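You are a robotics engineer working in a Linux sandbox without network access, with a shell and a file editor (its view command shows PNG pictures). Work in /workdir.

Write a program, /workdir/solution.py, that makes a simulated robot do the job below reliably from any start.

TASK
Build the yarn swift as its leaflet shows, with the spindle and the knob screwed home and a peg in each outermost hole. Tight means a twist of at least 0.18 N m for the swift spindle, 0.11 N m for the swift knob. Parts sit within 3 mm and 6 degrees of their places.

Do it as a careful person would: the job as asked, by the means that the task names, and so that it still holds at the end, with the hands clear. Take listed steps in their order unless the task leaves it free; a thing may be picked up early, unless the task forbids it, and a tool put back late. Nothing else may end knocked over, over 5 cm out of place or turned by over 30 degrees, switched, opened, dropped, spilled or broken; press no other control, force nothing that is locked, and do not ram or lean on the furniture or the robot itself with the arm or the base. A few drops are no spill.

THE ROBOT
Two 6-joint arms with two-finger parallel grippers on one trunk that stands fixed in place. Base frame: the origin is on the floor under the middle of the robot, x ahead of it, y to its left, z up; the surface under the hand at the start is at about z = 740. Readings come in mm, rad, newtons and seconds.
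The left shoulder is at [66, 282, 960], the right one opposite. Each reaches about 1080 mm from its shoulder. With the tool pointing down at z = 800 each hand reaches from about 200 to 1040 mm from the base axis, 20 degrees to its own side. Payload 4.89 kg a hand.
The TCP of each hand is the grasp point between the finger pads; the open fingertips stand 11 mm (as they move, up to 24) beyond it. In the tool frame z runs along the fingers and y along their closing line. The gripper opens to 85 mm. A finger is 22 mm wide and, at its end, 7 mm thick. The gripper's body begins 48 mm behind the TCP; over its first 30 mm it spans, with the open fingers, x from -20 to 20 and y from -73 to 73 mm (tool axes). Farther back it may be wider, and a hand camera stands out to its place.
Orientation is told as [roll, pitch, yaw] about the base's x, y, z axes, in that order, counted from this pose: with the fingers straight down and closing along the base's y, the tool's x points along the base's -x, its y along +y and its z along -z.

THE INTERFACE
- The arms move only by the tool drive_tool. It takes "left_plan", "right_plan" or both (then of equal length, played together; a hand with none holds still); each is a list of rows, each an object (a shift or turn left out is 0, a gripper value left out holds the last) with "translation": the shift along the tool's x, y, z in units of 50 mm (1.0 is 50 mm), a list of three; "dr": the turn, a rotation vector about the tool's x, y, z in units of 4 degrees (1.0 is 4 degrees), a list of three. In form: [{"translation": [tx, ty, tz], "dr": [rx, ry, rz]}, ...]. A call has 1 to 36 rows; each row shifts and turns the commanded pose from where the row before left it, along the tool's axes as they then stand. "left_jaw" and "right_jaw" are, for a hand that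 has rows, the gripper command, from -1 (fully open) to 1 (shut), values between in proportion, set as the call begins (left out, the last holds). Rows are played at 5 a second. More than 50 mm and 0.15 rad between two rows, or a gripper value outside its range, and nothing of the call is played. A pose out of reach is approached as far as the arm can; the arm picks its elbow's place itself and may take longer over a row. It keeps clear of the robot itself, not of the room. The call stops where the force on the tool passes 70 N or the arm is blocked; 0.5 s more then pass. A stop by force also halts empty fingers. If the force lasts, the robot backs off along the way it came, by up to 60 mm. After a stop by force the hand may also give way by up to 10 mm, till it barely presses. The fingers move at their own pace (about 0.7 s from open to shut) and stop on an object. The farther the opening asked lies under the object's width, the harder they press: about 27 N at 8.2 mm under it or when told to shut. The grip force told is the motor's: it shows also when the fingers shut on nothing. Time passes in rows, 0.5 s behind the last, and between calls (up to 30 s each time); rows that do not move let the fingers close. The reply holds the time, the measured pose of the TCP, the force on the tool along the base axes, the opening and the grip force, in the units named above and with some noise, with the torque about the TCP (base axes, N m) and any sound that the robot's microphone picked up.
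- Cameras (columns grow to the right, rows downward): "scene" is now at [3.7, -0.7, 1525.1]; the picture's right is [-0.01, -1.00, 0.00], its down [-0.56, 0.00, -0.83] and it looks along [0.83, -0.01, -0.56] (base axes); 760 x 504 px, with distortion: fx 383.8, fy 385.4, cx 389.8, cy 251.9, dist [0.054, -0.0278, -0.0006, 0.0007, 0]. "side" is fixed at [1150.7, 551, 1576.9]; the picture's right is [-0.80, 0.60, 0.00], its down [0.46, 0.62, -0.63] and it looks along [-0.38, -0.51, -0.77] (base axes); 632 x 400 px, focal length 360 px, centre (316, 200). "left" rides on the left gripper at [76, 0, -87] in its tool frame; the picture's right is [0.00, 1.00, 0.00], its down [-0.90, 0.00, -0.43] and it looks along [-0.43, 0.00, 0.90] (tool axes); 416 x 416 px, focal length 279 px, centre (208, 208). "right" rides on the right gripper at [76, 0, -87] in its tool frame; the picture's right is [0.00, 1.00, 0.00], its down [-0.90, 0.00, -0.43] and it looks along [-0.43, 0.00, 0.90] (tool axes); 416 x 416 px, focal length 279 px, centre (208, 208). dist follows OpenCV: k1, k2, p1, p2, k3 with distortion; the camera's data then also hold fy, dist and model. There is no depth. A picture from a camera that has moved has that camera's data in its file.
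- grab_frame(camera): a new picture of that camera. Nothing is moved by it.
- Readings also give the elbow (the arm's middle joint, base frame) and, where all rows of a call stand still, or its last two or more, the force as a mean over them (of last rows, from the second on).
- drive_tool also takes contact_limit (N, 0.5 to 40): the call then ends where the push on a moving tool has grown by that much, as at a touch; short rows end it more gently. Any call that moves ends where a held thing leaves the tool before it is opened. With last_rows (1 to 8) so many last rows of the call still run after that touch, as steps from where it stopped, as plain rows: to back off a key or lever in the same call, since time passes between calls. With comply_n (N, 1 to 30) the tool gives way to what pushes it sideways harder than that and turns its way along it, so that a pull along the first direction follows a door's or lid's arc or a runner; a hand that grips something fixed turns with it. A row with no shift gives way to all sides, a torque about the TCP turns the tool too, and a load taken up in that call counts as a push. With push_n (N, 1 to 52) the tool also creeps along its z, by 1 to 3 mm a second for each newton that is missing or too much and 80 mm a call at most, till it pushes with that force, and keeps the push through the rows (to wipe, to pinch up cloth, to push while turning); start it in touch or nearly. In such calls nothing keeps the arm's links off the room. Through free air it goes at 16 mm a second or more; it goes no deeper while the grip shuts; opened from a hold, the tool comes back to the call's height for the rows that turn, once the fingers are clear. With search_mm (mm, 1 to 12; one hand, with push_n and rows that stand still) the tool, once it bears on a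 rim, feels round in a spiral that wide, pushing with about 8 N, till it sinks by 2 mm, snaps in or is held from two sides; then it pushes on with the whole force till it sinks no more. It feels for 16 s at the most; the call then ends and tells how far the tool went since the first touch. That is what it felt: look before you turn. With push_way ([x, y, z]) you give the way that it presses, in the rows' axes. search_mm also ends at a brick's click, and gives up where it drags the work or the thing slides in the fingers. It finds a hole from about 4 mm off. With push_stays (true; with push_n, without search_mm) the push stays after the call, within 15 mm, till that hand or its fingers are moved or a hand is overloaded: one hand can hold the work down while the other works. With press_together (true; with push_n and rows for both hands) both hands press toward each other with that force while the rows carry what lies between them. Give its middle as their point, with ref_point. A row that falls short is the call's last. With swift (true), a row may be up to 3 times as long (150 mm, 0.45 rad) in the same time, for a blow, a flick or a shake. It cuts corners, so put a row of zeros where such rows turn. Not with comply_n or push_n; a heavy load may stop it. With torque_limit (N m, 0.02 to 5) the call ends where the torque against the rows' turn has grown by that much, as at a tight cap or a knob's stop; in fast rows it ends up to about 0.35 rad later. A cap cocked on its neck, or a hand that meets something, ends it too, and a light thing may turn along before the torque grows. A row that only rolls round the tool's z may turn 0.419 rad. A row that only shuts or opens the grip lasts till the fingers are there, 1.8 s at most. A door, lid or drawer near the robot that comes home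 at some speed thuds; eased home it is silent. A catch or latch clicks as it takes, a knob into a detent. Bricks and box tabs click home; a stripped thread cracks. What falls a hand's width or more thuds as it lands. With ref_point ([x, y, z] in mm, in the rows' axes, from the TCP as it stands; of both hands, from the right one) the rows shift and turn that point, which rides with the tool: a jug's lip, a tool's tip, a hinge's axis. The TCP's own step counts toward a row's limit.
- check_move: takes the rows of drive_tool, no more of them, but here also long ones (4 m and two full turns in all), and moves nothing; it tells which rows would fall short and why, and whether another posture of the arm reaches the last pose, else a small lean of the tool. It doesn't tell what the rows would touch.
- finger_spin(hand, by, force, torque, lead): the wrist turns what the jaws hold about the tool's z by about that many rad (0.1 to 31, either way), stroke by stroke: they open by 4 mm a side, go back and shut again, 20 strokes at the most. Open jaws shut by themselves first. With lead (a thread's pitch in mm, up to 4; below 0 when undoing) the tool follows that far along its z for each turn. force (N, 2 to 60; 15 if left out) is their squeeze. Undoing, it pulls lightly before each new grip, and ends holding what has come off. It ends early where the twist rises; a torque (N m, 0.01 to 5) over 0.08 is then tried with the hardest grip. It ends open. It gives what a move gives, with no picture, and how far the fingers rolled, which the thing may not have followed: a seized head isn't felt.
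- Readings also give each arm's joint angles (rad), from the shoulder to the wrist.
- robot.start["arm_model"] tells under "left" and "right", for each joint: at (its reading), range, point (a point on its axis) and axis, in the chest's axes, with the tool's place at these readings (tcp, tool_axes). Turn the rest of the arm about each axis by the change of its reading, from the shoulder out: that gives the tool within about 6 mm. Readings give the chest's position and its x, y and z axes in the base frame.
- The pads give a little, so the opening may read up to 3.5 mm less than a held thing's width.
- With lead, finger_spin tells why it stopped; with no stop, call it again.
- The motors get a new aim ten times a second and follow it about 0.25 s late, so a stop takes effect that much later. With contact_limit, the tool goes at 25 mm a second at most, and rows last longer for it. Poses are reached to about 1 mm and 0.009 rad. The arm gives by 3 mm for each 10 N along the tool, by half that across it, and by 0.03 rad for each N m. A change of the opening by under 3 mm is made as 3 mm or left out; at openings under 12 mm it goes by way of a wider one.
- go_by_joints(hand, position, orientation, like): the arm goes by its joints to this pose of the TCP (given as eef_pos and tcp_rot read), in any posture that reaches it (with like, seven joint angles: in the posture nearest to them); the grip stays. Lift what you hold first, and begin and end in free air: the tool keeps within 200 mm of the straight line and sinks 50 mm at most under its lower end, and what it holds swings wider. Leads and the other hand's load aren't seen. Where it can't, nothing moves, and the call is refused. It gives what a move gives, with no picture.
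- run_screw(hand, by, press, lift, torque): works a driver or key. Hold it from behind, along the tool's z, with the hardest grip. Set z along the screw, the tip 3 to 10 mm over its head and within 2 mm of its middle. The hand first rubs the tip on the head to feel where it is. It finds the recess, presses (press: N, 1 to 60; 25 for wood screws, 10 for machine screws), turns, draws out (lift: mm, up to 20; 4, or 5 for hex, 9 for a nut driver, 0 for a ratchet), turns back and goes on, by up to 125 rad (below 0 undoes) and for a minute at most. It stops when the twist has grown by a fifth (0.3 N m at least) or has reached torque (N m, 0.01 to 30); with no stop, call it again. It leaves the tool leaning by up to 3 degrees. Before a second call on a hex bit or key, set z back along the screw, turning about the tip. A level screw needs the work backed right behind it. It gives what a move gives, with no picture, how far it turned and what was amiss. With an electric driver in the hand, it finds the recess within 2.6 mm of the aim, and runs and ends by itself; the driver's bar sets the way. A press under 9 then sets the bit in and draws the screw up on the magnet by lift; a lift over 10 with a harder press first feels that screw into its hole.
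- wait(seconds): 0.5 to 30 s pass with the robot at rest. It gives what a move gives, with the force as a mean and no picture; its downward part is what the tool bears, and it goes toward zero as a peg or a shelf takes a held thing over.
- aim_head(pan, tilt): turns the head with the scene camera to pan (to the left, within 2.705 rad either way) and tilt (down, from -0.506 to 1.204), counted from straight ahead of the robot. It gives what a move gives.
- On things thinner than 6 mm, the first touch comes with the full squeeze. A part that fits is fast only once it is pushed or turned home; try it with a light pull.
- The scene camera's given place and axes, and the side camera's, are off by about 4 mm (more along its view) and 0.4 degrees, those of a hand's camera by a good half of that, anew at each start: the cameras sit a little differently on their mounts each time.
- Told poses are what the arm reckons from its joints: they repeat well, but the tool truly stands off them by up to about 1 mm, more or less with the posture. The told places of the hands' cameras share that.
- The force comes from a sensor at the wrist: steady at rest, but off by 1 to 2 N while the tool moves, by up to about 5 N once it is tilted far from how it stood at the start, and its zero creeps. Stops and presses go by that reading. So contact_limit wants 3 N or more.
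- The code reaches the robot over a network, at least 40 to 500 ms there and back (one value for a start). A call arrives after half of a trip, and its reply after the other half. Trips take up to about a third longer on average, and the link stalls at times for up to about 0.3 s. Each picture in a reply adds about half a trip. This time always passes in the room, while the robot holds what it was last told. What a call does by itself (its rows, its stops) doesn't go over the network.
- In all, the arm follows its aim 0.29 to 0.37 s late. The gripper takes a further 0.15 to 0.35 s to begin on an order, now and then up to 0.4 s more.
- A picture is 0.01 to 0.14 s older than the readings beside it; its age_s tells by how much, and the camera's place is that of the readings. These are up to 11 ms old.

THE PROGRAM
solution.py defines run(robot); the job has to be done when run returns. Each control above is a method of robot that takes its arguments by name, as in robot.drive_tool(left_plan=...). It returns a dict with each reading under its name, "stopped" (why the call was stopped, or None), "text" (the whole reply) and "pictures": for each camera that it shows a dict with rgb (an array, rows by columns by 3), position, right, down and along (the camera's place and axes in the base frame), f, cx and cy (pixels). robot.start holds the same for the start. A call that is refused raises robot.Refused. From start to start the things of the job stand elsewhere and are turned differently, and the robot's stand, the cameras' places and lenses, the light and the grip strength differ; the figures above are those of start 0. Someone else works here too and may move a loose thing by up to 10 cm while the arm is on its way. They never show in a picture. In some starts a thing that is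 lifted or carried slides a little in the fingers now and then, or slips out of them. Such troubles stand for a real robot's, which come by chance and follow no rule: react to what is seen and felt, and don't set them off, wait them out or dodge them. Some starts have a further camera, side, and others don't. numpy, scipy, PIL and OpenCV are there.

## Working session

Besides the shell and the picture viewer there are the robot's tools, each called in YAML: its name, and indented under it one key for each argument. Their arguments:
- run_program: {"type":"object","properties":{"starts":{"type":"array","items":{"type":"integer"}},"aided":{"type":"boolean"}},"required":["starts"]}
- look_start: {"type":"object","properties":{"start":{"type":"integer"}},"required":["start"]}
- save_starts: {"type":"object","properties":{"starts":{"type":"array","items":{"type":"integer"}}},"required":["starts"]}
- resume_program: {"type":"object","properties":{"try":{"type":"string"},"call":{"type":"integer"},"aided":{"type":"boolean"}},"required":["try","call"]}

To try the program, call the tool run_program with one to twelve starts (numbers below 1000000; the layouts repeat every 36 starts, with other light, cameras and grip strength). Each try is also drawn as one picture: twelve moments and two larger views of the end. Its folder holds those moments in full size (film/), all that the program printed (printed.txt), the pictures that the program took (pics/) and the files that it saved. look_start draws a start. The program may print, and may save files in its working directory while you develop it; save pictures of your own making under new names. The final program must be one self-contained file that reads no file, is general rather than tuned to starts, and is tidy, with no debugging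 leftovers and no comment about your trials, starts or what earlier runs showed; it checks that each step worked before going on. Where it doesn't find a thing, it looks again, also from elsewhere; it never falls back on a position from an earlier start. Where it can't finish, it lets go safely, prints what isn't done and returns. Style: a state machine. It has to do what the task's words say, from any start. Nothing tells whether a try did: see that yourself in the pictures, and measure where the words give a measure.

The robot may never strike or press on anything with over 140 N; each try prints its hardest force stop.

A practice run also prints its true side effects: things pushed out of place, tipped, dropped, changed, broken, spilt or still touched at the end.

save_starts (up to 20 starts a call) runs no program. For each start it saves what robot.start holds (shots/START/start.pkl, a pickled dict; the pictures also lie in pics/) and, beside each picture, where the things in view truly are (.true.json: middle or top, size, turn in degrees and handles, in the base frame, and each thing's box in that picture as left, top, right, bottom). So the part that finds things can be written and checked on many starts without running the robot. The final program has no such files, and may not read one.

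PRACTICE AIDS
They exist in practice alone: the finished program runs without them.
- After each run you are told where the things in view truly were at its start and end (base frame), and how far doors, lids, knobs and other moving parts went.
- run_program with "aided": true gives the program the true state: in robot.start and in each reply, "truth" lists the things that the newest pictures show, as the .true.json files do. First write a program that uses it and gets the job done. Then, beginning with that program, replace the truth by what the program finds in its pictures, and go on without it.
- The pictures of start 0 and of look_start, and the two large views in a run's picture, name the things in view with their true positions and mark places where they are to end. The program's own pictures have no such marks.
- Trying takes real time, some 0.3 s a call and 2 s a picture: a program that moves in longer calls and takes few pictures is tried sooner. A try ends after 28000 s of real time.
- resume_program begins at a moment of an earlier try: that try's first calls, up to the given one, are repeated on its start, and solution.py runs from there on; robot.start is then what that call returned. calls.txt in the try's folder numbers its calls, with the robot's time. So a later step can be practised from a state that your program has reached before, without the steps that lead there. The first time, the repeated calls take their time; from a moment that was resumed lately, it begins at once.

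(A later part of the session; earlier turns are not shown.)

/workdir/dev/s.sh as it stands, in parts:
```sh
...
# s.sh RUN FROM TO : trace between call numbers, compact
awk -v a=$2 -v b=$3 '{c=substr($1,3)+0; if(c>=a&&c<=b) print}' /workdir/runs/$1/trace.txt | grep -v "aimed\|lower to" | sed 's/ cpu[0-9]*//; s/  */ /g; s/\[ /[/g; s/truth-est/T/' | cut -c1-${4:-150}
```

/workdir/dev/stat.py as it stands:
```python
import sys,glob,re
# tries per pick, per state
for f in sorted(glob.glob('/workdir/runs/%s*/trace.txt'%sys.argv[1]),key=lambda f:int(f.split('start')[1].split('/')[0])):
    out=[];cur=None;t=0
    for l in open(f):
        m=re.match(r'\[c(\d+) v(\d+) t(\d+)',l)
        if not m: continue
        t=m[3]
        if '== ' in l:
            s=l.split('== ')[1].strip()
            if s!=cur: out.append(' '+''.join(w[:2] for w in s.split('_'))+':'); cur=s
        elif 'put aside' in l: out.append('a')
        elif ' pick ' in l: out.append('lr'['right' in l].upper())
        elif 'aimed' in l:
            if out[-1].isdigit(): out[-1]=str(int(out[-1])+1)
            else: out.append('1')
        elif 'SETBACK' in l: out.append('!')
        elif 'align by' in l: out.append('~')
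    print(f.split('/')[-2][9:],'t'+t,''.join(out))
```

run_program:
  starts: [0,1,2,3,5,10,12,13,16,19,27,29]
  aided: true

```text
start 0: the program ran to its end; ended at 1213 s after 439 calls; force stops 0; side effects: none; picture: runs/021_start0/film.png
truly, at the start (base frame, mm): swift foot middle [745.0, 126.0, 758.0], turned -84.0 degrees; cross foot middle [796.0, -182.0, 758.0], turned 2.0 degrees; nylon washer middle [683.0, -79.0, 753.0], turned -90.0 degrees; nylon washer middle [931.0, 219.0, 753.0], turned 18.0 degrees; swift arm middle [780.0, 327.0, 757.0], turned 2.0 degrees; swift arm middle [778.0, 402.0, 757.0], turned 2.0 degrees; yarn peg middle [749.0, -264.0, 806.0], turned -88.0 degrees; yarn peg middle [799.0, -262.0, 806.0], turned -88.0 degrees; yarn peg middle [849.0, -261.0, 806.0], turned -88.0 degrees; yarn peg middle [899.0, -259.0, 806.0], turned -88.0 degrees; swift spindle middle [657.0, -247.0, 764.0], turned -91.0 degrees; swift knob middle [739.0, -101.0, 760.0], turned -76.0 degrees; peg holder middle [799.0, -262.0, 760.0], turned -88.0 degrees; yarn swift project board middle [788.0, 72.0, 744.0], turned -88.0 degrees
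truly, at the end (base frame, mm): swift foot middle [709.0, 82.0, 758.0], turned -47.0 degrees; cross foot middle [709.0, 82.0, 758.0], turned 43.0 degrees; nylon washer middle [709.0, 82.0, 801.0], turned -75.0 degrees; nylon washer middle [709.0, 82.0, 825.0], turned 9.0 degrees; swift arm middle [708.0, 82.0, 813.0], turned -47.0 degrees; swift arm middle [709.0, 82.0, 813.0], turned 43.0 degrees; yarn peg middle [823.0, 187.0, 856.0], turned -38.0 degrees; yarn peg middle [603.0, 196.0, 856.0], turned -57.0 degrees; yarn peg middle [813.0, -32.0, 856.0], turned -74.0 degrees; yarn peg middle [595.0, -23.0, 856.0], turned -69.0 degrees; swift spindle middle [709.0, 82.0, 796.0], turned -15.0 degrees; swift knob middle [709.0, 82.0, 841.0], turned -68.0 degrees; peg holder middle [799.0, -262.0, 760.0], turned -88.0 degrees
Setback while trying to stand a peg in each outermost hole: the arm is not where it was
The yarn swift is built.

start 1: the program ran to its end; ended at 1651 s after 556 calls; force stops 0; side effects: none; picture: runs/021_start1/film.png
truly, at the start (base frame, mm): swift foot middle [732.0, 108.0, 758.0], turned 179.0 degrees; cross foot middle [799.0, -175.0, 758.0], turned 2.0 degrees; nylon washer middle [705.0, 230.0, 753.0], turned -24.0 degrees; nylon washer middle [867.0, 229.0, 753.0], turned -180.0 degrees; swift arm middle [780.0, 334.0, 757.0], turned 2.0 degrees; swift arm middle [778.0, 409.0, 757.0], turned 2.0 degrees; yarn peg middle [752.0, -257.0, 806.0], turned -88.0 degrees; yarn peg middle [802.0, -255.0, 806.0], turned -88.0 degrees; yarn peg middle [851.0, -253.0, 806.0], turned -88.0 degrees; yarn peg middle [901.0, -252.0, 806.0], turned -88.0 degrees; swift spindle middle [830.0, -73.0, 764.0], turned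 176.0 degrees; swift knob middle [594.0, -75.0, 755.0], turned -84.0 degrees; yarn swift project board middle [789.0, 80.0, 744.0], turned -88.0 degrees; peg holder middle [802.0, -255.0, 760.0], turned -88.0 degrees
truly, at the end (base frame, mm): swift foot middle [740.0, 63.0, 758.0], turned 165.0 degrees; cross foot middle [740.0, 63.0, 758.0], turned 75.0 degrees; nylon washer middle [740.0, 63.0, 801.0], turned -40.0 degrees; nylon washer middle [740.0, 63.0, 825.0], turned 158.0 degrees; swift arm middle [740.0, 63.0, 813.0], turned -16.0 degrees; swift arm middle [740.0, 63.0, 813.0], turned -106.0 degrees; yarn peg middle [972.0, 16.0, 756.0], turned 75.0 degrees; yarn peg middle [889.0, 21.0, 856.0], turned -68.0 degrees; yarn peg middle [852.0, -254.0, 806.0], turned -88.0 degrees; yarn peg middle [591.0, 105.0, 856.0], turned -55.0 degrees; swift spindle middle [740.0, 63.0, 796.0], turned 171.0 degrees; swift knob middle [740.0, 63.0, 841.0], turned 48.0 degrees; peg holder middle [802.0, -256.0, 760.0], turned -88.0 degrees; yarn swift project board middle [790.0, 79.0, 744.0], turned -88.0 degrees
Setback while trying to stand a peg in each outermost hole: the arm is not where it was
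Setback while trying to stand a peg in each outermost hole: the arm is not where it was
Setback while trying to stand a peg in each outermost hole: the fingers cannot get at the peg
Setback while trying to stand a peg in each outermost hole: the fingers cannot get at the peg
Setback while trying to stand a peg in each outermost hole: the fingers cannot get at the peg
Setback while trying to stand a peg in each outermost hole: the fingers cannot get at the peg
Setback while trying to stand a peg in each outermost hole: the fingers cannot get at the peg
Setback while trying to stand a peg in each outermost hole: the fingers cannot get at the peg
CRASH b_frame(camera=hand.name)
  File "solution.py", line 2178, in f
    if _SIM[0] > LIMIT: raise TimeoutError('dev limit')
                        ^^^^^^^^^^^^^^^^^^^^^^^^^^^^^^^
TimeoutError: dev limit

start 2: the program ran to its end; ended at 1270 s after 451 calls; force stops 0; side effects: none; picture: runs/021_start2/film.png
truly, at the start (base frame, mm): swift foot middle [815.0, 69.0, 758.0], turned 100.0 degrees; cross foot middle [843.0, -183.0, 758.0], turned -1.0 degrees; nylon washer middle [856.0, 266.0, 753.0], turned 119.0 degrees; nylon washer middle [965.0, 206.0, 753.0], turned -112.0 degrees; swift arm middle [850.0, 327.0, 757.0], turned -1.0 degrees; swift arm middle [851.0, 402.0, 757.0], turned -1.0 degrees; yarn peg middle [791.0, -262.0, 806.0], turned -91.0 degrees; yarn peg middle [841.0, -263.0, 806.0], turned -91.0 degrees; yarn peg middle [891.0, -263.0, 806.0], turned -91.0 degrees; yarn peg middle [941.0, -264.0, 806.0], turned -91.0 degrees; swift spindle middle [720.0, 26.0, 764.0], turned -24.0 degrees; swift knob middle [645.0, 8.0, 751.0], turned -107.0 degrees; peg holder middle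 [841.0, -263.0, 760.0], turned -91.0 degrees; yarn swift project board middle [846.0, 72.0, 744.0], turned -91.0 degrees
truly, at the end (base frame, mm): swift foot middle [830.0, 160.0, 758.0], turned 124.0 degrees; cross foot middle [830.0, 160.0, 758.0], turned 34.0 degrees; nylon washer middle [830.0, 160.0, 801.0], turned 120.0 degrees; nylon washer middle [966.0, 206.0, 753.0], turned -112.0 degrees; swift arm middle [830.0, 160.0, 813.0], turned -56.0 degrees; swift arm middle [830.0, 160.0, 813.0], turned 34.0 degrees; yarn peg middle [792.0, -262.0, 806.0], turned -91.0 degrees; yarn peg middle [842.0, -262.0, 806.0], turned -91.0 degrees; yarn peg middle [892.0, -263.0, 806.0], turned -91.0 degrees; yarn peg middle [942.0, -264.0, 806.0], turned -91.0 degrees; swift spindle middle [830.0, 160.0, 796.0], turned 34.0 degrees; swift knob middle [645.0, 8.0, 751.0], turned -107.0 degrees
Setback while trying to put on the lower arm: the arm slipped out of the fingers
Setback while trying to put on the upper washer: the fingers cannot get at the washer
Setback while trying to put on the upper washer: the fingers cannot get at the washer
Setback while trying to put on the upper washer: the fingers cannot get at the washer
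Setback while trying to put on the upper washer: the fingers cannot get at the washer
Setback while trying to put on the upper washer: the fingers cannot get at the washer
Setback while trying to put on the upper washer: the fingers cannot get at the washer
Setback while trying to put on the upper washer: the fingers cannot get at the washer
Setback while trying to put on the upper washer: the fingers cannot get at the washer
Not done: put on the upper washer; start the knob on the spindle; screw the knob home; stand a peg in each outermost hole; check the swift.

start 3: the program ran to its end; ended at 1553 s after 532 calls; force stops 0; side effects: none; picture: runs/021_start3/film.png
truly, at the start (base frame, mm): swift foot middle [743.0, -43.0, 758.0], turned 29.0 degrees; cross foot middle [786.0, -167.0, 758.0], turned 1.0 degrees; nylon washer middle [708.0, 171.0, 753.0], turned -12.0 degrees; nylon washer middle [879.0, 209.0, 753.0], turned 18.0 degrees; swift arm middle [777.0, 343.0, 757.0], turned 1.0 degrees; swift arm middle [775.0, 418.0, 757.0], turned 1.0 degrees; yarn peg middle [738.0, -248.0, 806.0], turned -89.0 degrees; yarn peg middle [788.0, -247.0, 806.0], turned -89.0 degrees; yarn peg middle [838.0, -246.0, 806.0], turned -89.0 degrees; yarn peg middle [888.0, -245.0, 806.0], turned -89.0 degrees; swift spindle middle [816.0, -426.0, 755.0], turned -80.0 degrees; swift knob middle [650.0, 176.0, 760.0], turned -86.0 degrees; yarn swift project board middle [781.0, 88.0, 744.0], turned -89.0 degrees; peg holder middle [788.0, -247.0, 760.0], turned -89.0 degrees
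truly, at the end (base frame, mm): swift foot middle [710.0, 11.0, 758.0], turned 42.0 degrees; cross foot middle [710.0, 11.0, 758.0], turned -47.0 degrees; nylon washer middle [710.0, 11.0, 801.0], turned -24.0 degrees; nylon washer middle [710.0, 11.0, 825.0], turned 3.0 degrees; swift arm middle [710.0, 11.0, 813.0], turned 53.0 degrees; swift arm middle [710.0, 11.0, 813.0], turned -38.0 degrees; yarn peg middle [803.0, 134.0, 856.0], turned -48.0 degrees; yarn peg middle [833.0, -84.0, 856.0], turned -78.0 degrees; yarn peg middle [617.0, -113.0, 856.0], turned -65.0 degrees; yarn peg middle [588.0, 106.0, 856.0], turned -41.0 degrees; swift spindle middle [710.0, 11.0, 796.0], turned -168.0 degrees; swift knob middle [710.0, 11.0, 841.0], turned -93.0 degrees; peg holder middle [788.0, -247.0, 760.0], turned -89.0 degrees
Setback while trying to stand a peg in each outermost hole: there is no clear way for the left hand
The yarn swift is built.

start 5: the program ran to its end; ended at 1407 s after 492 calls; force stops 0; side effects: none; picture: runs/021_start5/film.png
truly, at the start (base frame, mm): swift foot middle [800.0, 105.0, 758.0], turned -94.0 degrees; cross foot middle [799.0, -224.0, 758.0], turned 0.0 degrees; nylon washer middle [610.0, 32.0, 750.0], turned 150.0 degrees; nylon washer middle [953.0, 141.0, 753.0], turned 14.0 degrees; swift arm middle [795.0, 286.0, 757.0], turned 0.0 degrees; swift arm middle [794.0, 361.0, 757.0], turned 0.0 degrees; yarn peg middle [750.0, -305.0, 806.0], turned -90.0 degrees; yarn peg middle [800.0, -304.0, 806.0], turned -90.0 degrees; yarn peg middle [850.0, -304.0, 806.0], turned -90.0 degrees; yarn peg middle [900.0, -304.0, 806.0], turned -90.0 degrees; swift spindle middle [778.0, -363.0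, 755.0], turned 93.0 degrees; swift knob middle [743.0, -86.0, 760.0], turned -33.0 degrees; peg holder middle [800.0, -304.0, 760.0], turned -90.0 degrees; yarn swift project board middle [797.0, 31.0, 744.0], turned -90.0 degrees
truly, at the end (base frame, mm): swift foot middle [733.0, 43.0, 758.0], turned -133.0 degrees; cross foot middle [733.0, 43.0, 758.0], turned -43.0 degrees; nylon washer middle [733.0, 43.0, 801.0], turned 146.0 degrees; nylon washer middle [734.0, 43.0, 825.0], turned -7.0 degrees; swift arm middle [734.0, 43.0, 813.0], turned 33.0 degrees; swift arm middle [734.0, 43.0, 813.0], turned -56.0 degrees; yarn peg middle [863.0, 128.0, 856.0], turned -72.0 degrees; yarn peg middle [605.0, -43.0, 856.0], turned -74.0 degrees; yarn peg middle [821.0, -86.0, 856.0], turned -93.0 degrees; yarn peg middle [647.0, 171.0, 856.0], turned -71.0 degrees; swift spindle middle [733.0, 43.0, 796.0], turned 34.0 degrees; swift knob middle [733.0, 43.0, 841.0], turned -33.0 degrees; peg holder middle [798.0, -305.0, 760.0], turned -89.0 degrees
The yarn swift is built.

start 10: the program ran to its end; ended at 733 s after 273 calls; force stops 0; side effects: none; picture: runs/021_start10/film.png
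truly, at the start (base frame, mm): swift foot middle [668.0, 71.0, 758.0], turned 93.0 degrees; cross foot middle [787.0, -239.0, 758.0], turned 1.0 degrees; nylon washer middle [749.0, 409.0, 749.0], turned 95.0 degrees; nylon washer middle [934.0, -83.0, 753.0], turned -23.0 degrees; swift arm middle [808.0, 244.0, 757.0], turned -173.0 degrees; swift arm middle [781.0, 346.0, 757.0], turned 1.0 degrees; yarn peg middle [737.0, -320.0, 806.0], turned -89.0 degrees; yarn peg middle [787.0, -319.0, 806.0], turned -89.0 degrees; yarn peg middle [837.0, -319.0, 806.0], turned -89.0 degrees; yarn peg middle [887.0, -318.0, 806.0], turned -89.0 degrees; swift spindle middle [897.0, -360.0, 764.0], turned 1.0 degrees; swift knob middle [807.0, -145.0, 760.0], turned 55.0 degrees; peg holder middle [787.0, -319.0, 760.0], turned -89.0 degrees; yarn swift project board middle [784.0, 16.0, 744.0], turned -89.0 degrees
truly, at the end (base frame, mm): swift foot middle [713.0, 45.0, 758.0], turned 136.0 degrees; cross foot middle [713.0, 45.0, 758.0], turned 46.0 degrees; nylon washer middle [749.0, 409.0, 749.0], turned 95.0 degrees; nylon washer middle [934.0, -83.0, 753.0], turned -23.0 degrees; swift arm middle [808.0, 244.0, 757.0], turned -173.0 degrees; swift arm middle [781.0, 346.0, 757.0], turned 1.0 degrees; yarn peg middle [737.0, -320.0, 806.0], turned -89.0 degrees; yarn peg middle [787.0, -319.0, 806.0], turned -89.0 degrees; yarn peg middle [837.0, -319.0, 806.0], turned -89.0 degrees; yarn peg middle [887.0, -318.0, 806.0], turned -89.0 degrees; swift spindle middle [897.0, -357.0, 764.0], turned 90.0 degrees; swift knob middle [807.0, -145.0, 760.0], turned 55.0 degrees; peg holder middle [787.0, -319.0, 760.0], turned -89.0 degrees
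Setback while trying to stand the spindle in the feet: the fingers cannot get at the spindle
Setback while trying to stand the spindle in the feet: the fingers cannot get at the spindle
Setback while trying to stand the spindle in the feet: the fingers cannot get at the spindle
Setback while trying to stand the spindle in the feet: the fingers cannot get at the spindle
Setback while trying to stand the spindle in the feet: the fingers cannot get at the spindle
Setback while trying to stand the spindle in the feet: the fingers cannot get at the spindle
Setback while trying to stand the spindle in the feet: the fingers cannot get at the spindle
Setback while trying to stand the spindle in the feet: the fingers cannot get at the spindle
Not done: stand the spindle in the feet; screw the spindle home; put on the lower washer; put on the lower arm; put on the upper arm; put on the upper washer; start the knob on the spindle; screw the knob home; stand a peg in each outermost hole; check the swift.

start 12: the program ran to its end; ended at 1651 s after 824 calls; force stops 0; side effects: swift knob on the floor; picture: runs/021_start12/film.png
truly, at the start (base frame, mm): swift foot middle [849.0, 114.0, 758.0], turned -89.0 degrees; cross foot middle [843.0, -140.0, 758.0], turned 0.0 degrees; nylon washer middle [681.0, 356.0, 753.0], turned 149.0 degrees; nylon washer middle [937.0, 171.0, 753.0], turned -54.0 degrees; swift arm middle [777.0, 123.0, 757.0], turned 93.0 degrees; swift arm middle [835.0, 444.0, 757.0], turned 1.0 degrees; yarn peg middle [794.0, -222.0, 806.0], turned -89.0 degrees; yarn peg middle [844.0, -221.0, 806.0], turned -89.0 degrees; yarn peg middle [894.0, -220.0, 806.0], turned -89.0 degrees; yarn peg middle [944.0, -219.0,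 806.0], turned -89.0 degrees; swift spindle middle [743.0, -166.0, 782.0], turned 35.0 degrees; swift knob middle [638.0, -147.0, 755.0], turned 81.0 degrees; peg holder middle [844.0, -221.0, 760.0], turned -89.0 degrees; yarn swift project board middle [839.0, 114.0, 744.0], turned -89.0 degrees
truly, at the end (base frame, mm): swift foot middle [765.0, 131.0, 758.0], turned -45.0 degrees; cross foot middle [765.0, 131.0, 758.0], turned 46.0 degrees; nylon washer middle [682.0, 356.0, 753.0], turned 149.0 degrees; nylon washer middle [765.0, 130.0, 801.0], turned -59.0 degrees; swift arm middle [806.0, -113.0, 757.0], turned 15.0 degrees; swift arm middle [835.0, 444.0, 757.0], turned 1.0 degrees; yarn peg middle [794.0, -222.0, 806.0], turned -89.0 degrees; yarn peg middle [844.0, -221.0, 806.0], turned -89.0 degrees; yarn peg middle [894.0, -220.0, 806.0], turned -89.0 degrees; yarn peg middle [944.0, -219.0, 806.0], turned -89.0 degrees; swift spindle middle [765.0, 131.0, 796.0], turned 7.0 degrees; swift knob middle [-28.0, -515.0, 15.0], turned -151.0 degrees; peg holder middle [844.0, -221.0, 760.0], turned -89.0 degrees; yarn swift project board middle [840.0, 114.0, 744.0], turned -89.0 degrees
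Setback while trying to lay the cross foot into it: the cross foot does not go into its place
Setback while trying to lay the cross foot into it: the cross foot does not go into its place
Setback while trying to put on the lower arm: the knob is nowhere to be seen
Setback while trying to put on the lower arm: the knob is nowhere to be seen
Setback while trying to put on the lower arm: the knob is nowhere to be seen
Setback while trying to put on the lower arm: the knob is nowhere to be seen
Setback while trying to put on the lower arm: the knob is nowhere to be seen
Setback while trying to put on the lower arm: the knob is nowhere to be seen
CRASH b_frame(camera=hand.name)
  File "solution.py", line 2178, in f
    if _SIM[0] > LIMIT: raise TimeoutError('dev limit')
                        ^^^^^^^^^^^^^^^^^^^^^^^^^^^^^^^
TimeoutError: dev limit

start 13: the program ran to its end; ended at 1279 s after 457 calls; force stops 0; side effects: none; picture: runs/021_start13/film.png
truly, at the start (base frame, mm): swift foot middle [801.0, 169.0, 758.0], turned 153.0 degrees; cross foot middle [786.0, 17.0, 758.0], turned 1.0 degrees; nylon washer middle [765.0, 460.0, 753.0], turned -163.0 degrees; nylon washer middle [954.0, 139.0, 753.0], turned -53.0 degrees; swift arm middle [775.0, 527.0, 757.0], turned 1.0 degrees; swift arm middle [773.0, 602.0, 757.0], turned 1.0 degrees; yarn peg middle [737.0, -64.0, 806.0], turned -89.0 degrees; yarn peg middle [787.0, -63.0, 806.0], turned -89.0 degrees; yarn peg middle [837.0, -62.0, 806.0], turned -89.0 degrees; yarn peg middle [887.0, -61.0, 806.0], turned -89.0 degrees; swift spindle middle [587.0, 198.0, 754.0], turned 123.0 degrees; swift knob middle [736.0, 331.0, 760.0], turned 11.0 degrees; peg holder middle [787.0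, -63.0, 760.0], turned -89.0 degrees; yarn swift project board middle [780.0, 272.0, 744.0], turned -89.0 degrees
truly, at the end (base frame, mm): swift foot middle [738.0, 209.0, 758.0], turned 137.0 degrees; cross foot middle [738.0, 210.0, 758.0], turned 47.0 degrees; nylon washer middle [738.0, 209.0, 825.0], turned -176.0 degrees; nylon washer middle [738.0, 209.0, 801.0], turned -43.0 degrees; swift arm middle [737.0, 209.0, 813.0], turned -39.0 degrees; swift arm middle [737.0, 209.0, 813.0], turned 50.0 degrees; yarn peg middle [617.0, 307.0, 856.0], turned -54.0 degrees; yarn peg middle [857.0, 111.0, 856.0], turned -66.0 degrees; yarn peg middle [837.0, 328.0, 856.0], turned -56.0 degrees; yarn peg middle [637.0, 91.0, 856.0], turned -66.0 degrees; swift spindle middle [738.0, 209.0, 796.0], turned -74.0 degrees; swift knob middle [738.0, 209.0, 841.0], turned 9.0 degrees; yarn swift project board middle [781.0, 272.0, 744.0], turned -89.0 degrees
The yarn swift is built.

start 16: the program ran to its end; ended at 1652 s after 681 calls; force stops 0; side effects: none; picture: runs/021_start16/film.png
truly, at the start (base frame, mm): swift foot middle [859.0, 106.0, 758.0], turned -174.0 degrees; cross foot middle [833.0, -106.0, 758.0], turned 0.0 degrees; nylon washer middle [679.0, 225.0, 753.0], turned 150.0 degrees; nylon washer middle [884.0, 216.0, 753.0], turned -103.0 degrees; swift arm middle [836.0, 404.0, 757.0], turned 0.0 degrees; swift arm middle [836.0, 479.0, 757.0], turned 0.0 degrees; yarn peg middle [782.0, -186.0, 806.0], turned -90.0 degrees; yarn peg middle [832.0, -186.0, 806.0], turned -90.0 degrees; yarn peg middle [882.0, -186.0, 806.0], turned -90.0 degrees; yarn peg middle [932.0, -187.0, 806.0], turned -90.0 degrees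; swift spindle middle [725.0, -56.0, 767.0], turned 93.0 degrees; swift knob middle [810.0, 25.0, 760.0], turned -62.0 degrees; yarn swift project board middle [835.0, 149.0, 744.0], turned -90.0 degrees
truly, at the end (base frame, mm): swift foot middle [765.0, 220.0, 758.0], turned -136.0 degrees; cross foot middle [765.0, 220.0, 758.0], turned -46.0 degrees; nylon washer middle [765.0, 220.0, 801.0], turned 137.0 degrees; nylon washer middle [765.0, 220.0, 825.0], turned -111.0 degrees; swift arm middle [765.0, 220.0, 813.0], turned 39.0 degrees; swift arm middle [765.0, 220.0, 813.0], turned -51.0 degrees; yarn peg middle [885.0, 318.0, 856.0], turned -62.0 degrees; yarn peg middle [645.0, 122.0, 856.0], turned -76.0 degrees; yarn peg middle [667.0, 341.0, 856.0], turned -66.0 degrees; yarn peg middle [885.0, 56.0, 791.0], turned 102.0 degrees; swift spindle middle [765.0, 220.0, 796.0], turned -14.0 degrees; swift knob middle [765.0, 220.0, 841.0], turned -57.0 degrees; peg holder middle [833.0, -186.0, 760.0], turned -90.0 degrees
Setback while trying to lay the cross foot into it: the cross foot does not go into its place
Setback while trying to stand a peg in each outermost hole: the peg does not go into its place
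CRASH b_frame(camera=hand.name)
  File "solution.py", line 2178, in f
    if _SIM[0] > LIMIT: raise TimeoutError('dev limit')
                        ^^^^^^^^^^^^^^^^^^^^^^^^^^^^^^^
TimeoutError: dev limit

start 19: the program ran to its end; ended at 1609 s after 581 calls; force stops 0; side effects: none; picture: runs/021_start19/film.png
truly, at the start (base frame, mm): swift foot middle [603.0, -19.0, 757.0], turned -90.0 degrees; cross foot middle [784.0, -132.0, 758.0], turned -1.0 degrees; nylon washer middle [652.0, 223.0, 753.0], turned -155.0 degrees; nylon washer middle [876.0, 181.0, 753.0], turned 121.0 degrees; swift arm middle [795.0, 378.0, 757.0], turned -1.0 degrees; swift arm middle [797.0, 453.0, 757.0], turned -1.0 degrees; yarn peg middle [732.0, -211.0, 806.0], turned -91.0 degrees; yarn peg middle [782.0, -212.0, 806.0], turned -91.0 degrees; yarn peg middle [832.0, -213.0, 806.0], turned -91.0 degrees; yarn peg middle [882.0, -214.0, 806.0], turned -91.0 degrees; swift spindle middle [776.0, -75.0, 764.0], turned -96.0 degrees; swift knob middle [630.0, 153.0, 760.0], turned 96.0 degrees; peg holder middle [782.0, -212.0, 760.0], turned -91.0 degrees; yarn swift project board middle [790.0, 123.0, 744.0], turned -91.0 degrees
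truly, at the end (base frame, mm): swift foot middle [738.0, 92.0, 758.0], turned -94.0 degrees; cross foot middle [738.0, 92.0, 758.0], turned -3.0 degrees; nylon washer middle [739.0, 92.0, 801.0], turned -173.0 degrees; nylon washer middle [738.0, 93.0, 825.0], turned 114.0 degrees; swift arm middle [738.0, 92.0, 813.0], turned -93.0 degrees; swift arm middle [738.0, 92.0, 813.0], turned -3.0 degrees; yarn peg middle [734.0, -210.0, 806.0], turned -91.0 degrees; yarn peg middle [583.0, 100.0, 856.0], turned -61.0 degrees; yarn peg middle [834.0, -213.0, 806.0], turned -91.0 degrees; yarn peg middle [893.0, 84.0, 856.0], turned -79.0 degrees; swift spindle middle [738.0, 92.0, 796.0], turned -155.0 degrees; swift knob middle [738.0, 92.0, 841.0], turned 95.0 degrees; peg holder middle [784.0, -211.0, 760.0], turned -91.0 degrees
Setback while trying to put on the lower arm: the arm slipped out of the fingers
Setback while trying to stand a peg in each outermost hole: the arm is not where it was
Setback while trying to stand a peg in each outermost hole: the fingers cannot get at the peg
Setback while trying to stand a peg in each outermost hole: the fingers cannot get at the peg
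Setback while trying to stand a peg in each outermost hole: the fingers cannot get at the peg
Setback while trying to stand a peg in each outermost hole: the fingers cannot get at the peg
Setback while trying to stand a peg in each outermost hole: the fingers cannot get at the peg
Setback while trying to stand a peg in each outermost hole: the fingers cannot get at the peg
Setback while trying to stand a peg in each outermost hole: the fingers cannot get at the peg
Not done: stand a peg in each outermost hole; check the swift.

start 27: the program ran to its end; ended at 960 s after 357 calls; force stops 0; side effects: none; picture: runs/021_start27/film.png
truly, at the start (base frame, mm): swift foot middle [820.0, 170.0, 758.0], turned -5.0 degrees; cross foot middle [835.0, -135.0, 758.0], turned 0.0 degrees; nylon washer middle [785.0, 521.0, 744.0], turned -1.0 degrees; nylon washer middle [900.0, 66.0, 753.0], turned -44.0 degrees; swift arm middle [835.0, 375.0, 757.0], turned 0.0 degrees; swift arm middle [835.0, 450.0, 757.0], turned 0.0 degrees; yarn peg middle [785.0, -215.0, 806.0], turned -90.0 degrees; yarn peg middle [835.0, -215.0, 806.0], turned -90.0 degrees; yarn peg middle [885.0, -215.0, 806.0], turned -90.0 degrees; yarn peg middle [935.0, -215.0, 806.0], turned -90.0 degrees; swift spindle middle [708.0, -269.0, 755.0], turned 115.0 degrees; swift knob middle [706.0, 38.0, 760.0], turned 7.0 degrees; peg holder middle [835.0, -215.0, 760.0], turned -90.0 degrees
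truly, at the end (base frame, mm): swift foot middle [788.0, 141.0, 758.0], turned 16.0 degrees; cross foot middle [788.0, 141.0, 758.0], turned 105.0 degrees; nylon washer middle [785.0, 521.0, 744.0], turned -1.0 degrees; nylon washer middle [984.0, 34.0, 753.0], turned -45.0 degrees; swift arm middle [835.0, 375.0, 757.0], turned 0.0 degrees; swift arm middle [835.0, 450.0, 757.0], turned 0.0 degrees; yarn peg middle [785.0, -215.0, 806.0], turned -90.0 degrees; yarn peg middle [835.0, -215.0, 806.0], turned -90.0 degrees; yarn peg middle [885.0, -215.0, 806.0], turned -90.0 degrees; yarn peg middle [935.0, -215.0, 806.0], turned -90.0 degrees; swift spindle middle [788.0, 141.0, 796.0], turned 90.0 degrees; swift knob middle [706.0, 38.0, 760.0], turned 7.0 degrees
Setback while trying to put on the lower washer: the fingers did not get the washer right
Setback while trying to put on the lower washer: the fingers cannot get at the washer
Setback while trying to put on the lower washer: the fingers cannot get at the washer
Setback while trying to put on the lower washer: the fingers cannot get at the washer
Setback while trying to put on the lower washer: the fingers cannot get at the washer
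Setback while trying to put on the lower washer: the fingers cannot get at the washer
Setback while trying to put on the lower washer: the fingers cannot get at the washer
Setback while trying to put on the lower washer: the fingers cannot get at the washer
Not done: put on the lower washer; put on the lower arm; put on the upper arm; put on the upper washer; start the knob on the spindle; screw the knob home; stand a peg in each outermost hole; check the swift.

start 29: the program ran to its end; ended at 1651 s after 652 calls; force stops 0; side effects: swift peg3 is still touched; picture: runs/021_start29/film.png
truly, at the start (base frame, mm): swift foot middle [813.0, 190.0, 758.0], turned -84.0 degrees; cross foot middle [790.0, -74.0, 758.0], turned 0.0 degrees; nylon washer middle [813.0, 563.0, 752.0], turned 74.0 degrees; nylon washer middle [894.0, 66.0, 753.0], turned -147.0 degrees; swift arm middle [717.0, 260.0, 757.0], turned 97.0 degrees; swift arm middle [792.0, 511.0, 757.0], turned 0.0 degrees; yarn peg middle [740.0, -154.0, 806.0], turned -90.0 degrees; yarn peg middle [790.0, -154.0, 806.0], turned -90.0 degrees; yarn peg middle [840.0, -155.0, 806.0], turned -90.0 degrees; yarn peg middle [890.0, -155.0, 806.0], turned -90.0 degrees; swift spindle middle [628.0, 139.0, 764.0], turned -167.0 degrees; swift knob middle [612.0, -72.0, 760.0], turned -63.0 degrees; peg holder middle [790.0, -154.0, 760.0], turned -90.0 degrees; yarn swift project board middle [791.0, 181.0, 744.0], turned -90.0 degrees
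truly, at the end (base frame, mm): swift foot middle [730.0, 220.0, 758.0], turned -94.0 degrees; cross foot middle [730.0, 220.0, 758.0], turned -4.0 degrees; nylon washer middle [730.0, 220.0, 825.0], turned 35.0 degrees; nylon washer middle [730.0, 220.0, 801.0], turned -145.0 degrees; swift arm middle [731.0, 220.0, 813.0], turned 86.0 degrees; swift arm middle [731.0, 220.0, 813.0], turned -4.0 degrees; yarn peg middle [740.0, -154.0, 806.0], turned -90.0 degrees; yarn peg middle [790.0, -154.0, 806.0], turned -90.0 degrees; yarn peg middle [840.0, -154.0, 806.0], turned -90.0 degrees; yarn peg middle [577.0, 231.0, 892.0], turned -61.0 degrees; swift spindle middle [730.0, 220.0, 796.0], turned 174.0 degrees; swift knob middle [730.0, 220.0, 841.0], turned -36.0 degrees; yarn swift project board middle [791.0, 181.0, 744.0], turned -90.0 degrees
Setback while trying to clear a place on the board: the arm slipped out of the fingers
Setback while trying to lay the cross foot into it: the cross foot does not go into its place
Setback while trying to lay the cross foot into it: the cross foot does not go into its place
Setback while trying to put on the lower arm: the arm slipped out of the fingers
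CRASH b_frame(camera=hand.name)
  File "solution.py", line 2178, in f
    if _SIM[0] > LIMIT: raise TimeoutError('dev limit')
                        ^^^^^^^^^^^^^^^^^^^^^^^^^^^^^^^
TimeoutError: dev limit
```

```bash
cd /workdir && python dev/stat.py 021 && grep -h "FEEL" runs/021_start*/trace.txt | sed 's/ cpu[0-9]*//' | cut -c1-230 | head -20
```

```text
0 t1213  SU: CLSI: FO:L CRFO:R1 SP:R1 TISP: LOWA:L1 LOAR:L1 UPAR:L1 UPWA:L1 KN:R1 TIKN: PE:R1L!R1R1 IN:
1 t1651  SU: CLSI: FO:L CRFO:R1 SP:L1 TISP: LOWA:L1 LOAR:L1 UPAR:L1 UPWA:L1 KN:aLL1 TIKN: PE:~L!L!R1a!a!a!a!a!a!
2 t1270  SU: CLSI: FO:L CRFO:R5 SP:R1 TISP: LOWA:L1 LOAR:L!L1 UPAR:L1 UPWA:a!a!a!a!a!a!a!a!
3 t1552  SU: CLSI: FO:R CRFO:R11 SP:aRR1 TISP: LOWA:L1 LOAR:L1 UPAR:L1 UPWA:L1 KN:L1 TIKN: PE:R3R1L!L1R1 IN:~
5 t1407  SU: CLSI: FO:L CRFO:R1 SP:aRR1 TISP: LOWA:L1 LOAR:L1 UPAR:L1 UPWA:L1 KN:~R1 TIKN: PE:~L2R1R1R1 IN:~~
10 t732  SU: CLSI: FO:L CRFO:R1 SP:a!a!a!a!a!a!a!a!
12 t1651  SU: CLSI:aR FO:L CRFO:aaRR18!R18!R2 SP:L1 TISP: LOWA:L1 LOAR:a!
13 t1279  SU: CLSI: FO:L CRFO:L1 SP:L1 TISP: LOWA:L1 LOAR:L1 UPAR:L1 UPWA:L1 KN:~L1 TIKN: PE:~L1L1R1L1 IN:~~
16 t1652  SU: CLSI: FO:L CRFO:aaRL18!L1 SP:R1 TISP: LOWA:L1 LOAR:L1 UPAR:L1 UPWA:L1 KN:L1 TIKN: PE:~L1R4L1~R18!
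19 t1609  SU: CLSI: FO:L CRFO:R1 SP:L1 TISP: LOWA:L1 LOAR:L!L1 UPAR:L1 UPWA:L1 KN:L1 TIKN: PE:~R1L!a!a!a!a!a!a!a!
27 t960  SU: CLSI: FO:L CRFO:R1 SP:R1 TISP: LOWA:L!a!a!a!a!a!a!a!
29 t1650  SU: CLSI:aL!aL FO:L CRFO:L18!L18!L1 SP:L1 TISP: LOWA:L1 LOAR:L!R1 UPAR:L1 UPWA:L1 KN:L1 TIKN: PE:R1
[c108 v37 t220]    FEEL None ['the right tool went since the first touch: [-6.6, -6.8, -0.5]'] z 804.7 [[698.3, 91.3, 795.1]]
[c261 v77 t696]    FEEL None ['the right tool went since the first touch: [-3.4, -1.7, -3.1]'] z 868.3 [[707.9, 81.6, 865.5]]
[c279 v82 t773]    FEEL None ['the left tool went since the first touch: [-3.2, 8.0, -0.2]'] z 869.0 [[735.8, 65.3, 868.8]]
[c204 v62 t576]    FEEL None ['the left tool went since the first touch: [0.5, 0.0, -1.1]'] z 859.6 [[766.0, 236.1, 831.9]]
[c267 v79 t708]    FEEL stopped in row 1 (left hand): it sank and bears again, or is held from two sides; the commanded pose is now the measured one ['the left tool went since the first touch: [-3.2, 1.7, -0.1]'] z 868.5 [[738.3, 
[c331 v80 t775]    FEEL stopped in row 1 (left hand): it sank and bears again, or is held from two sides; the commanded pose is now the measured one ['the left tool went since the first touch: [-1.2, 0.1, -36.0]'] z 867.1 [[775.8,
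[c405 v102 t938]    FEEL None ['the left tool went since the first touch: [-9.5, -4.3, -0.4]'] z 868.9 [[765.5, 217.6, 868.6]]
[c216 v66 t588]    FEEL stopped in row 1 (left hand): it sank and bears again, or is held from two sides; the commanded pose is now the measured one ['the left tool went since the first touch: [-0.5, 1.0, -36.1]'] z 869.6 [[739.7,
[c320 v100 t810]    FEEL None ['the left tool went since the first touch: [-3.0, 1.5, -0.8]'] z 865.9 [[736.4, 92.0, 865.0]]
[c131 v39 t263]    FEEL None ['the right tool went since the first touch: [-9.8, -2.2, -0.7]'] z 812.1 [[810.6, 151.4, 802.7]]
[c181 v50 t544]    FEEL None ['the left tool went since the first touch: [0.3, -0.2, -1.3]'] z 864.0 [[829.9, 158.7, 819.9]]
[c239 v68 t649]    FEEL stopped in row 1 (left hand): it sank and bears again, or is held from two sides; the commanded pose is now the measured one ['the left tool went since the first touch: [0.1, 0.1, -35.3]'] z 869.3 [[819.9, 
[c114 v40 t227]    FEEL stopped in row 1 (right hand): it sank and bears again, or is held from two sides; the commanded pose is now the measured one ['the right tool went since the first touch: [0.5, 0.0, -9.4]'] z 808.1 [[789.4,
[c408 v88 t774]    FEEL None ['the left tool went since the first touch: [-2.0, 3.7, -0.1]'] z 809.4 [[738.4, 228.4, 800.0]]
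[c598 v141 t1350]    FEEL stopped in row 1 (left hand): it sank and bears again, or is held from two sides; the commanded pose is now the measured one ['the left tool went since the first touch: [-0.6, 1.1, 0.0]'] z 868.8 [[730.8,
[c226 v57 t683]    FEEL stopped in row 1 (left hand): it sank and bears again, or is held from two sides; the commanded pose is now the measured one ['the left tool went since the first touch: [0.3, -0.4, -43.4]'] z 865.6 [[714.8,
[c328 v86 t931]    FEEL None ['the left tool went since the first touch: [-3.7, 4.4, -0.5]'] z 868.7 [[711.5, 12.0, 868.3]]
[c200 v60 t592]    FEEL stopped in row 1 (left hand): it sank and bears again, or is held from two sides; the commanded pose is now the measured one ['the left tool went since the first touch: [-2.3, -2.0, -36.1]'] z 866.4 [[737.2
[c224 v67 t656]    FEEL None ['the left tool went since the first touch: [1.0, 0.6, -4.3]'] z 860.0 [[714.0, 66.5, 828.9]]
[c289 v84 t807]    FEEL stopped in row 1 (right hand): it sank and bears again, or is held from two sides; the commanded pose is now the measured one ['the right tool went since the first touch: [-2.5, 1.8, -5.4]'] z 869.4 [[735.8
```

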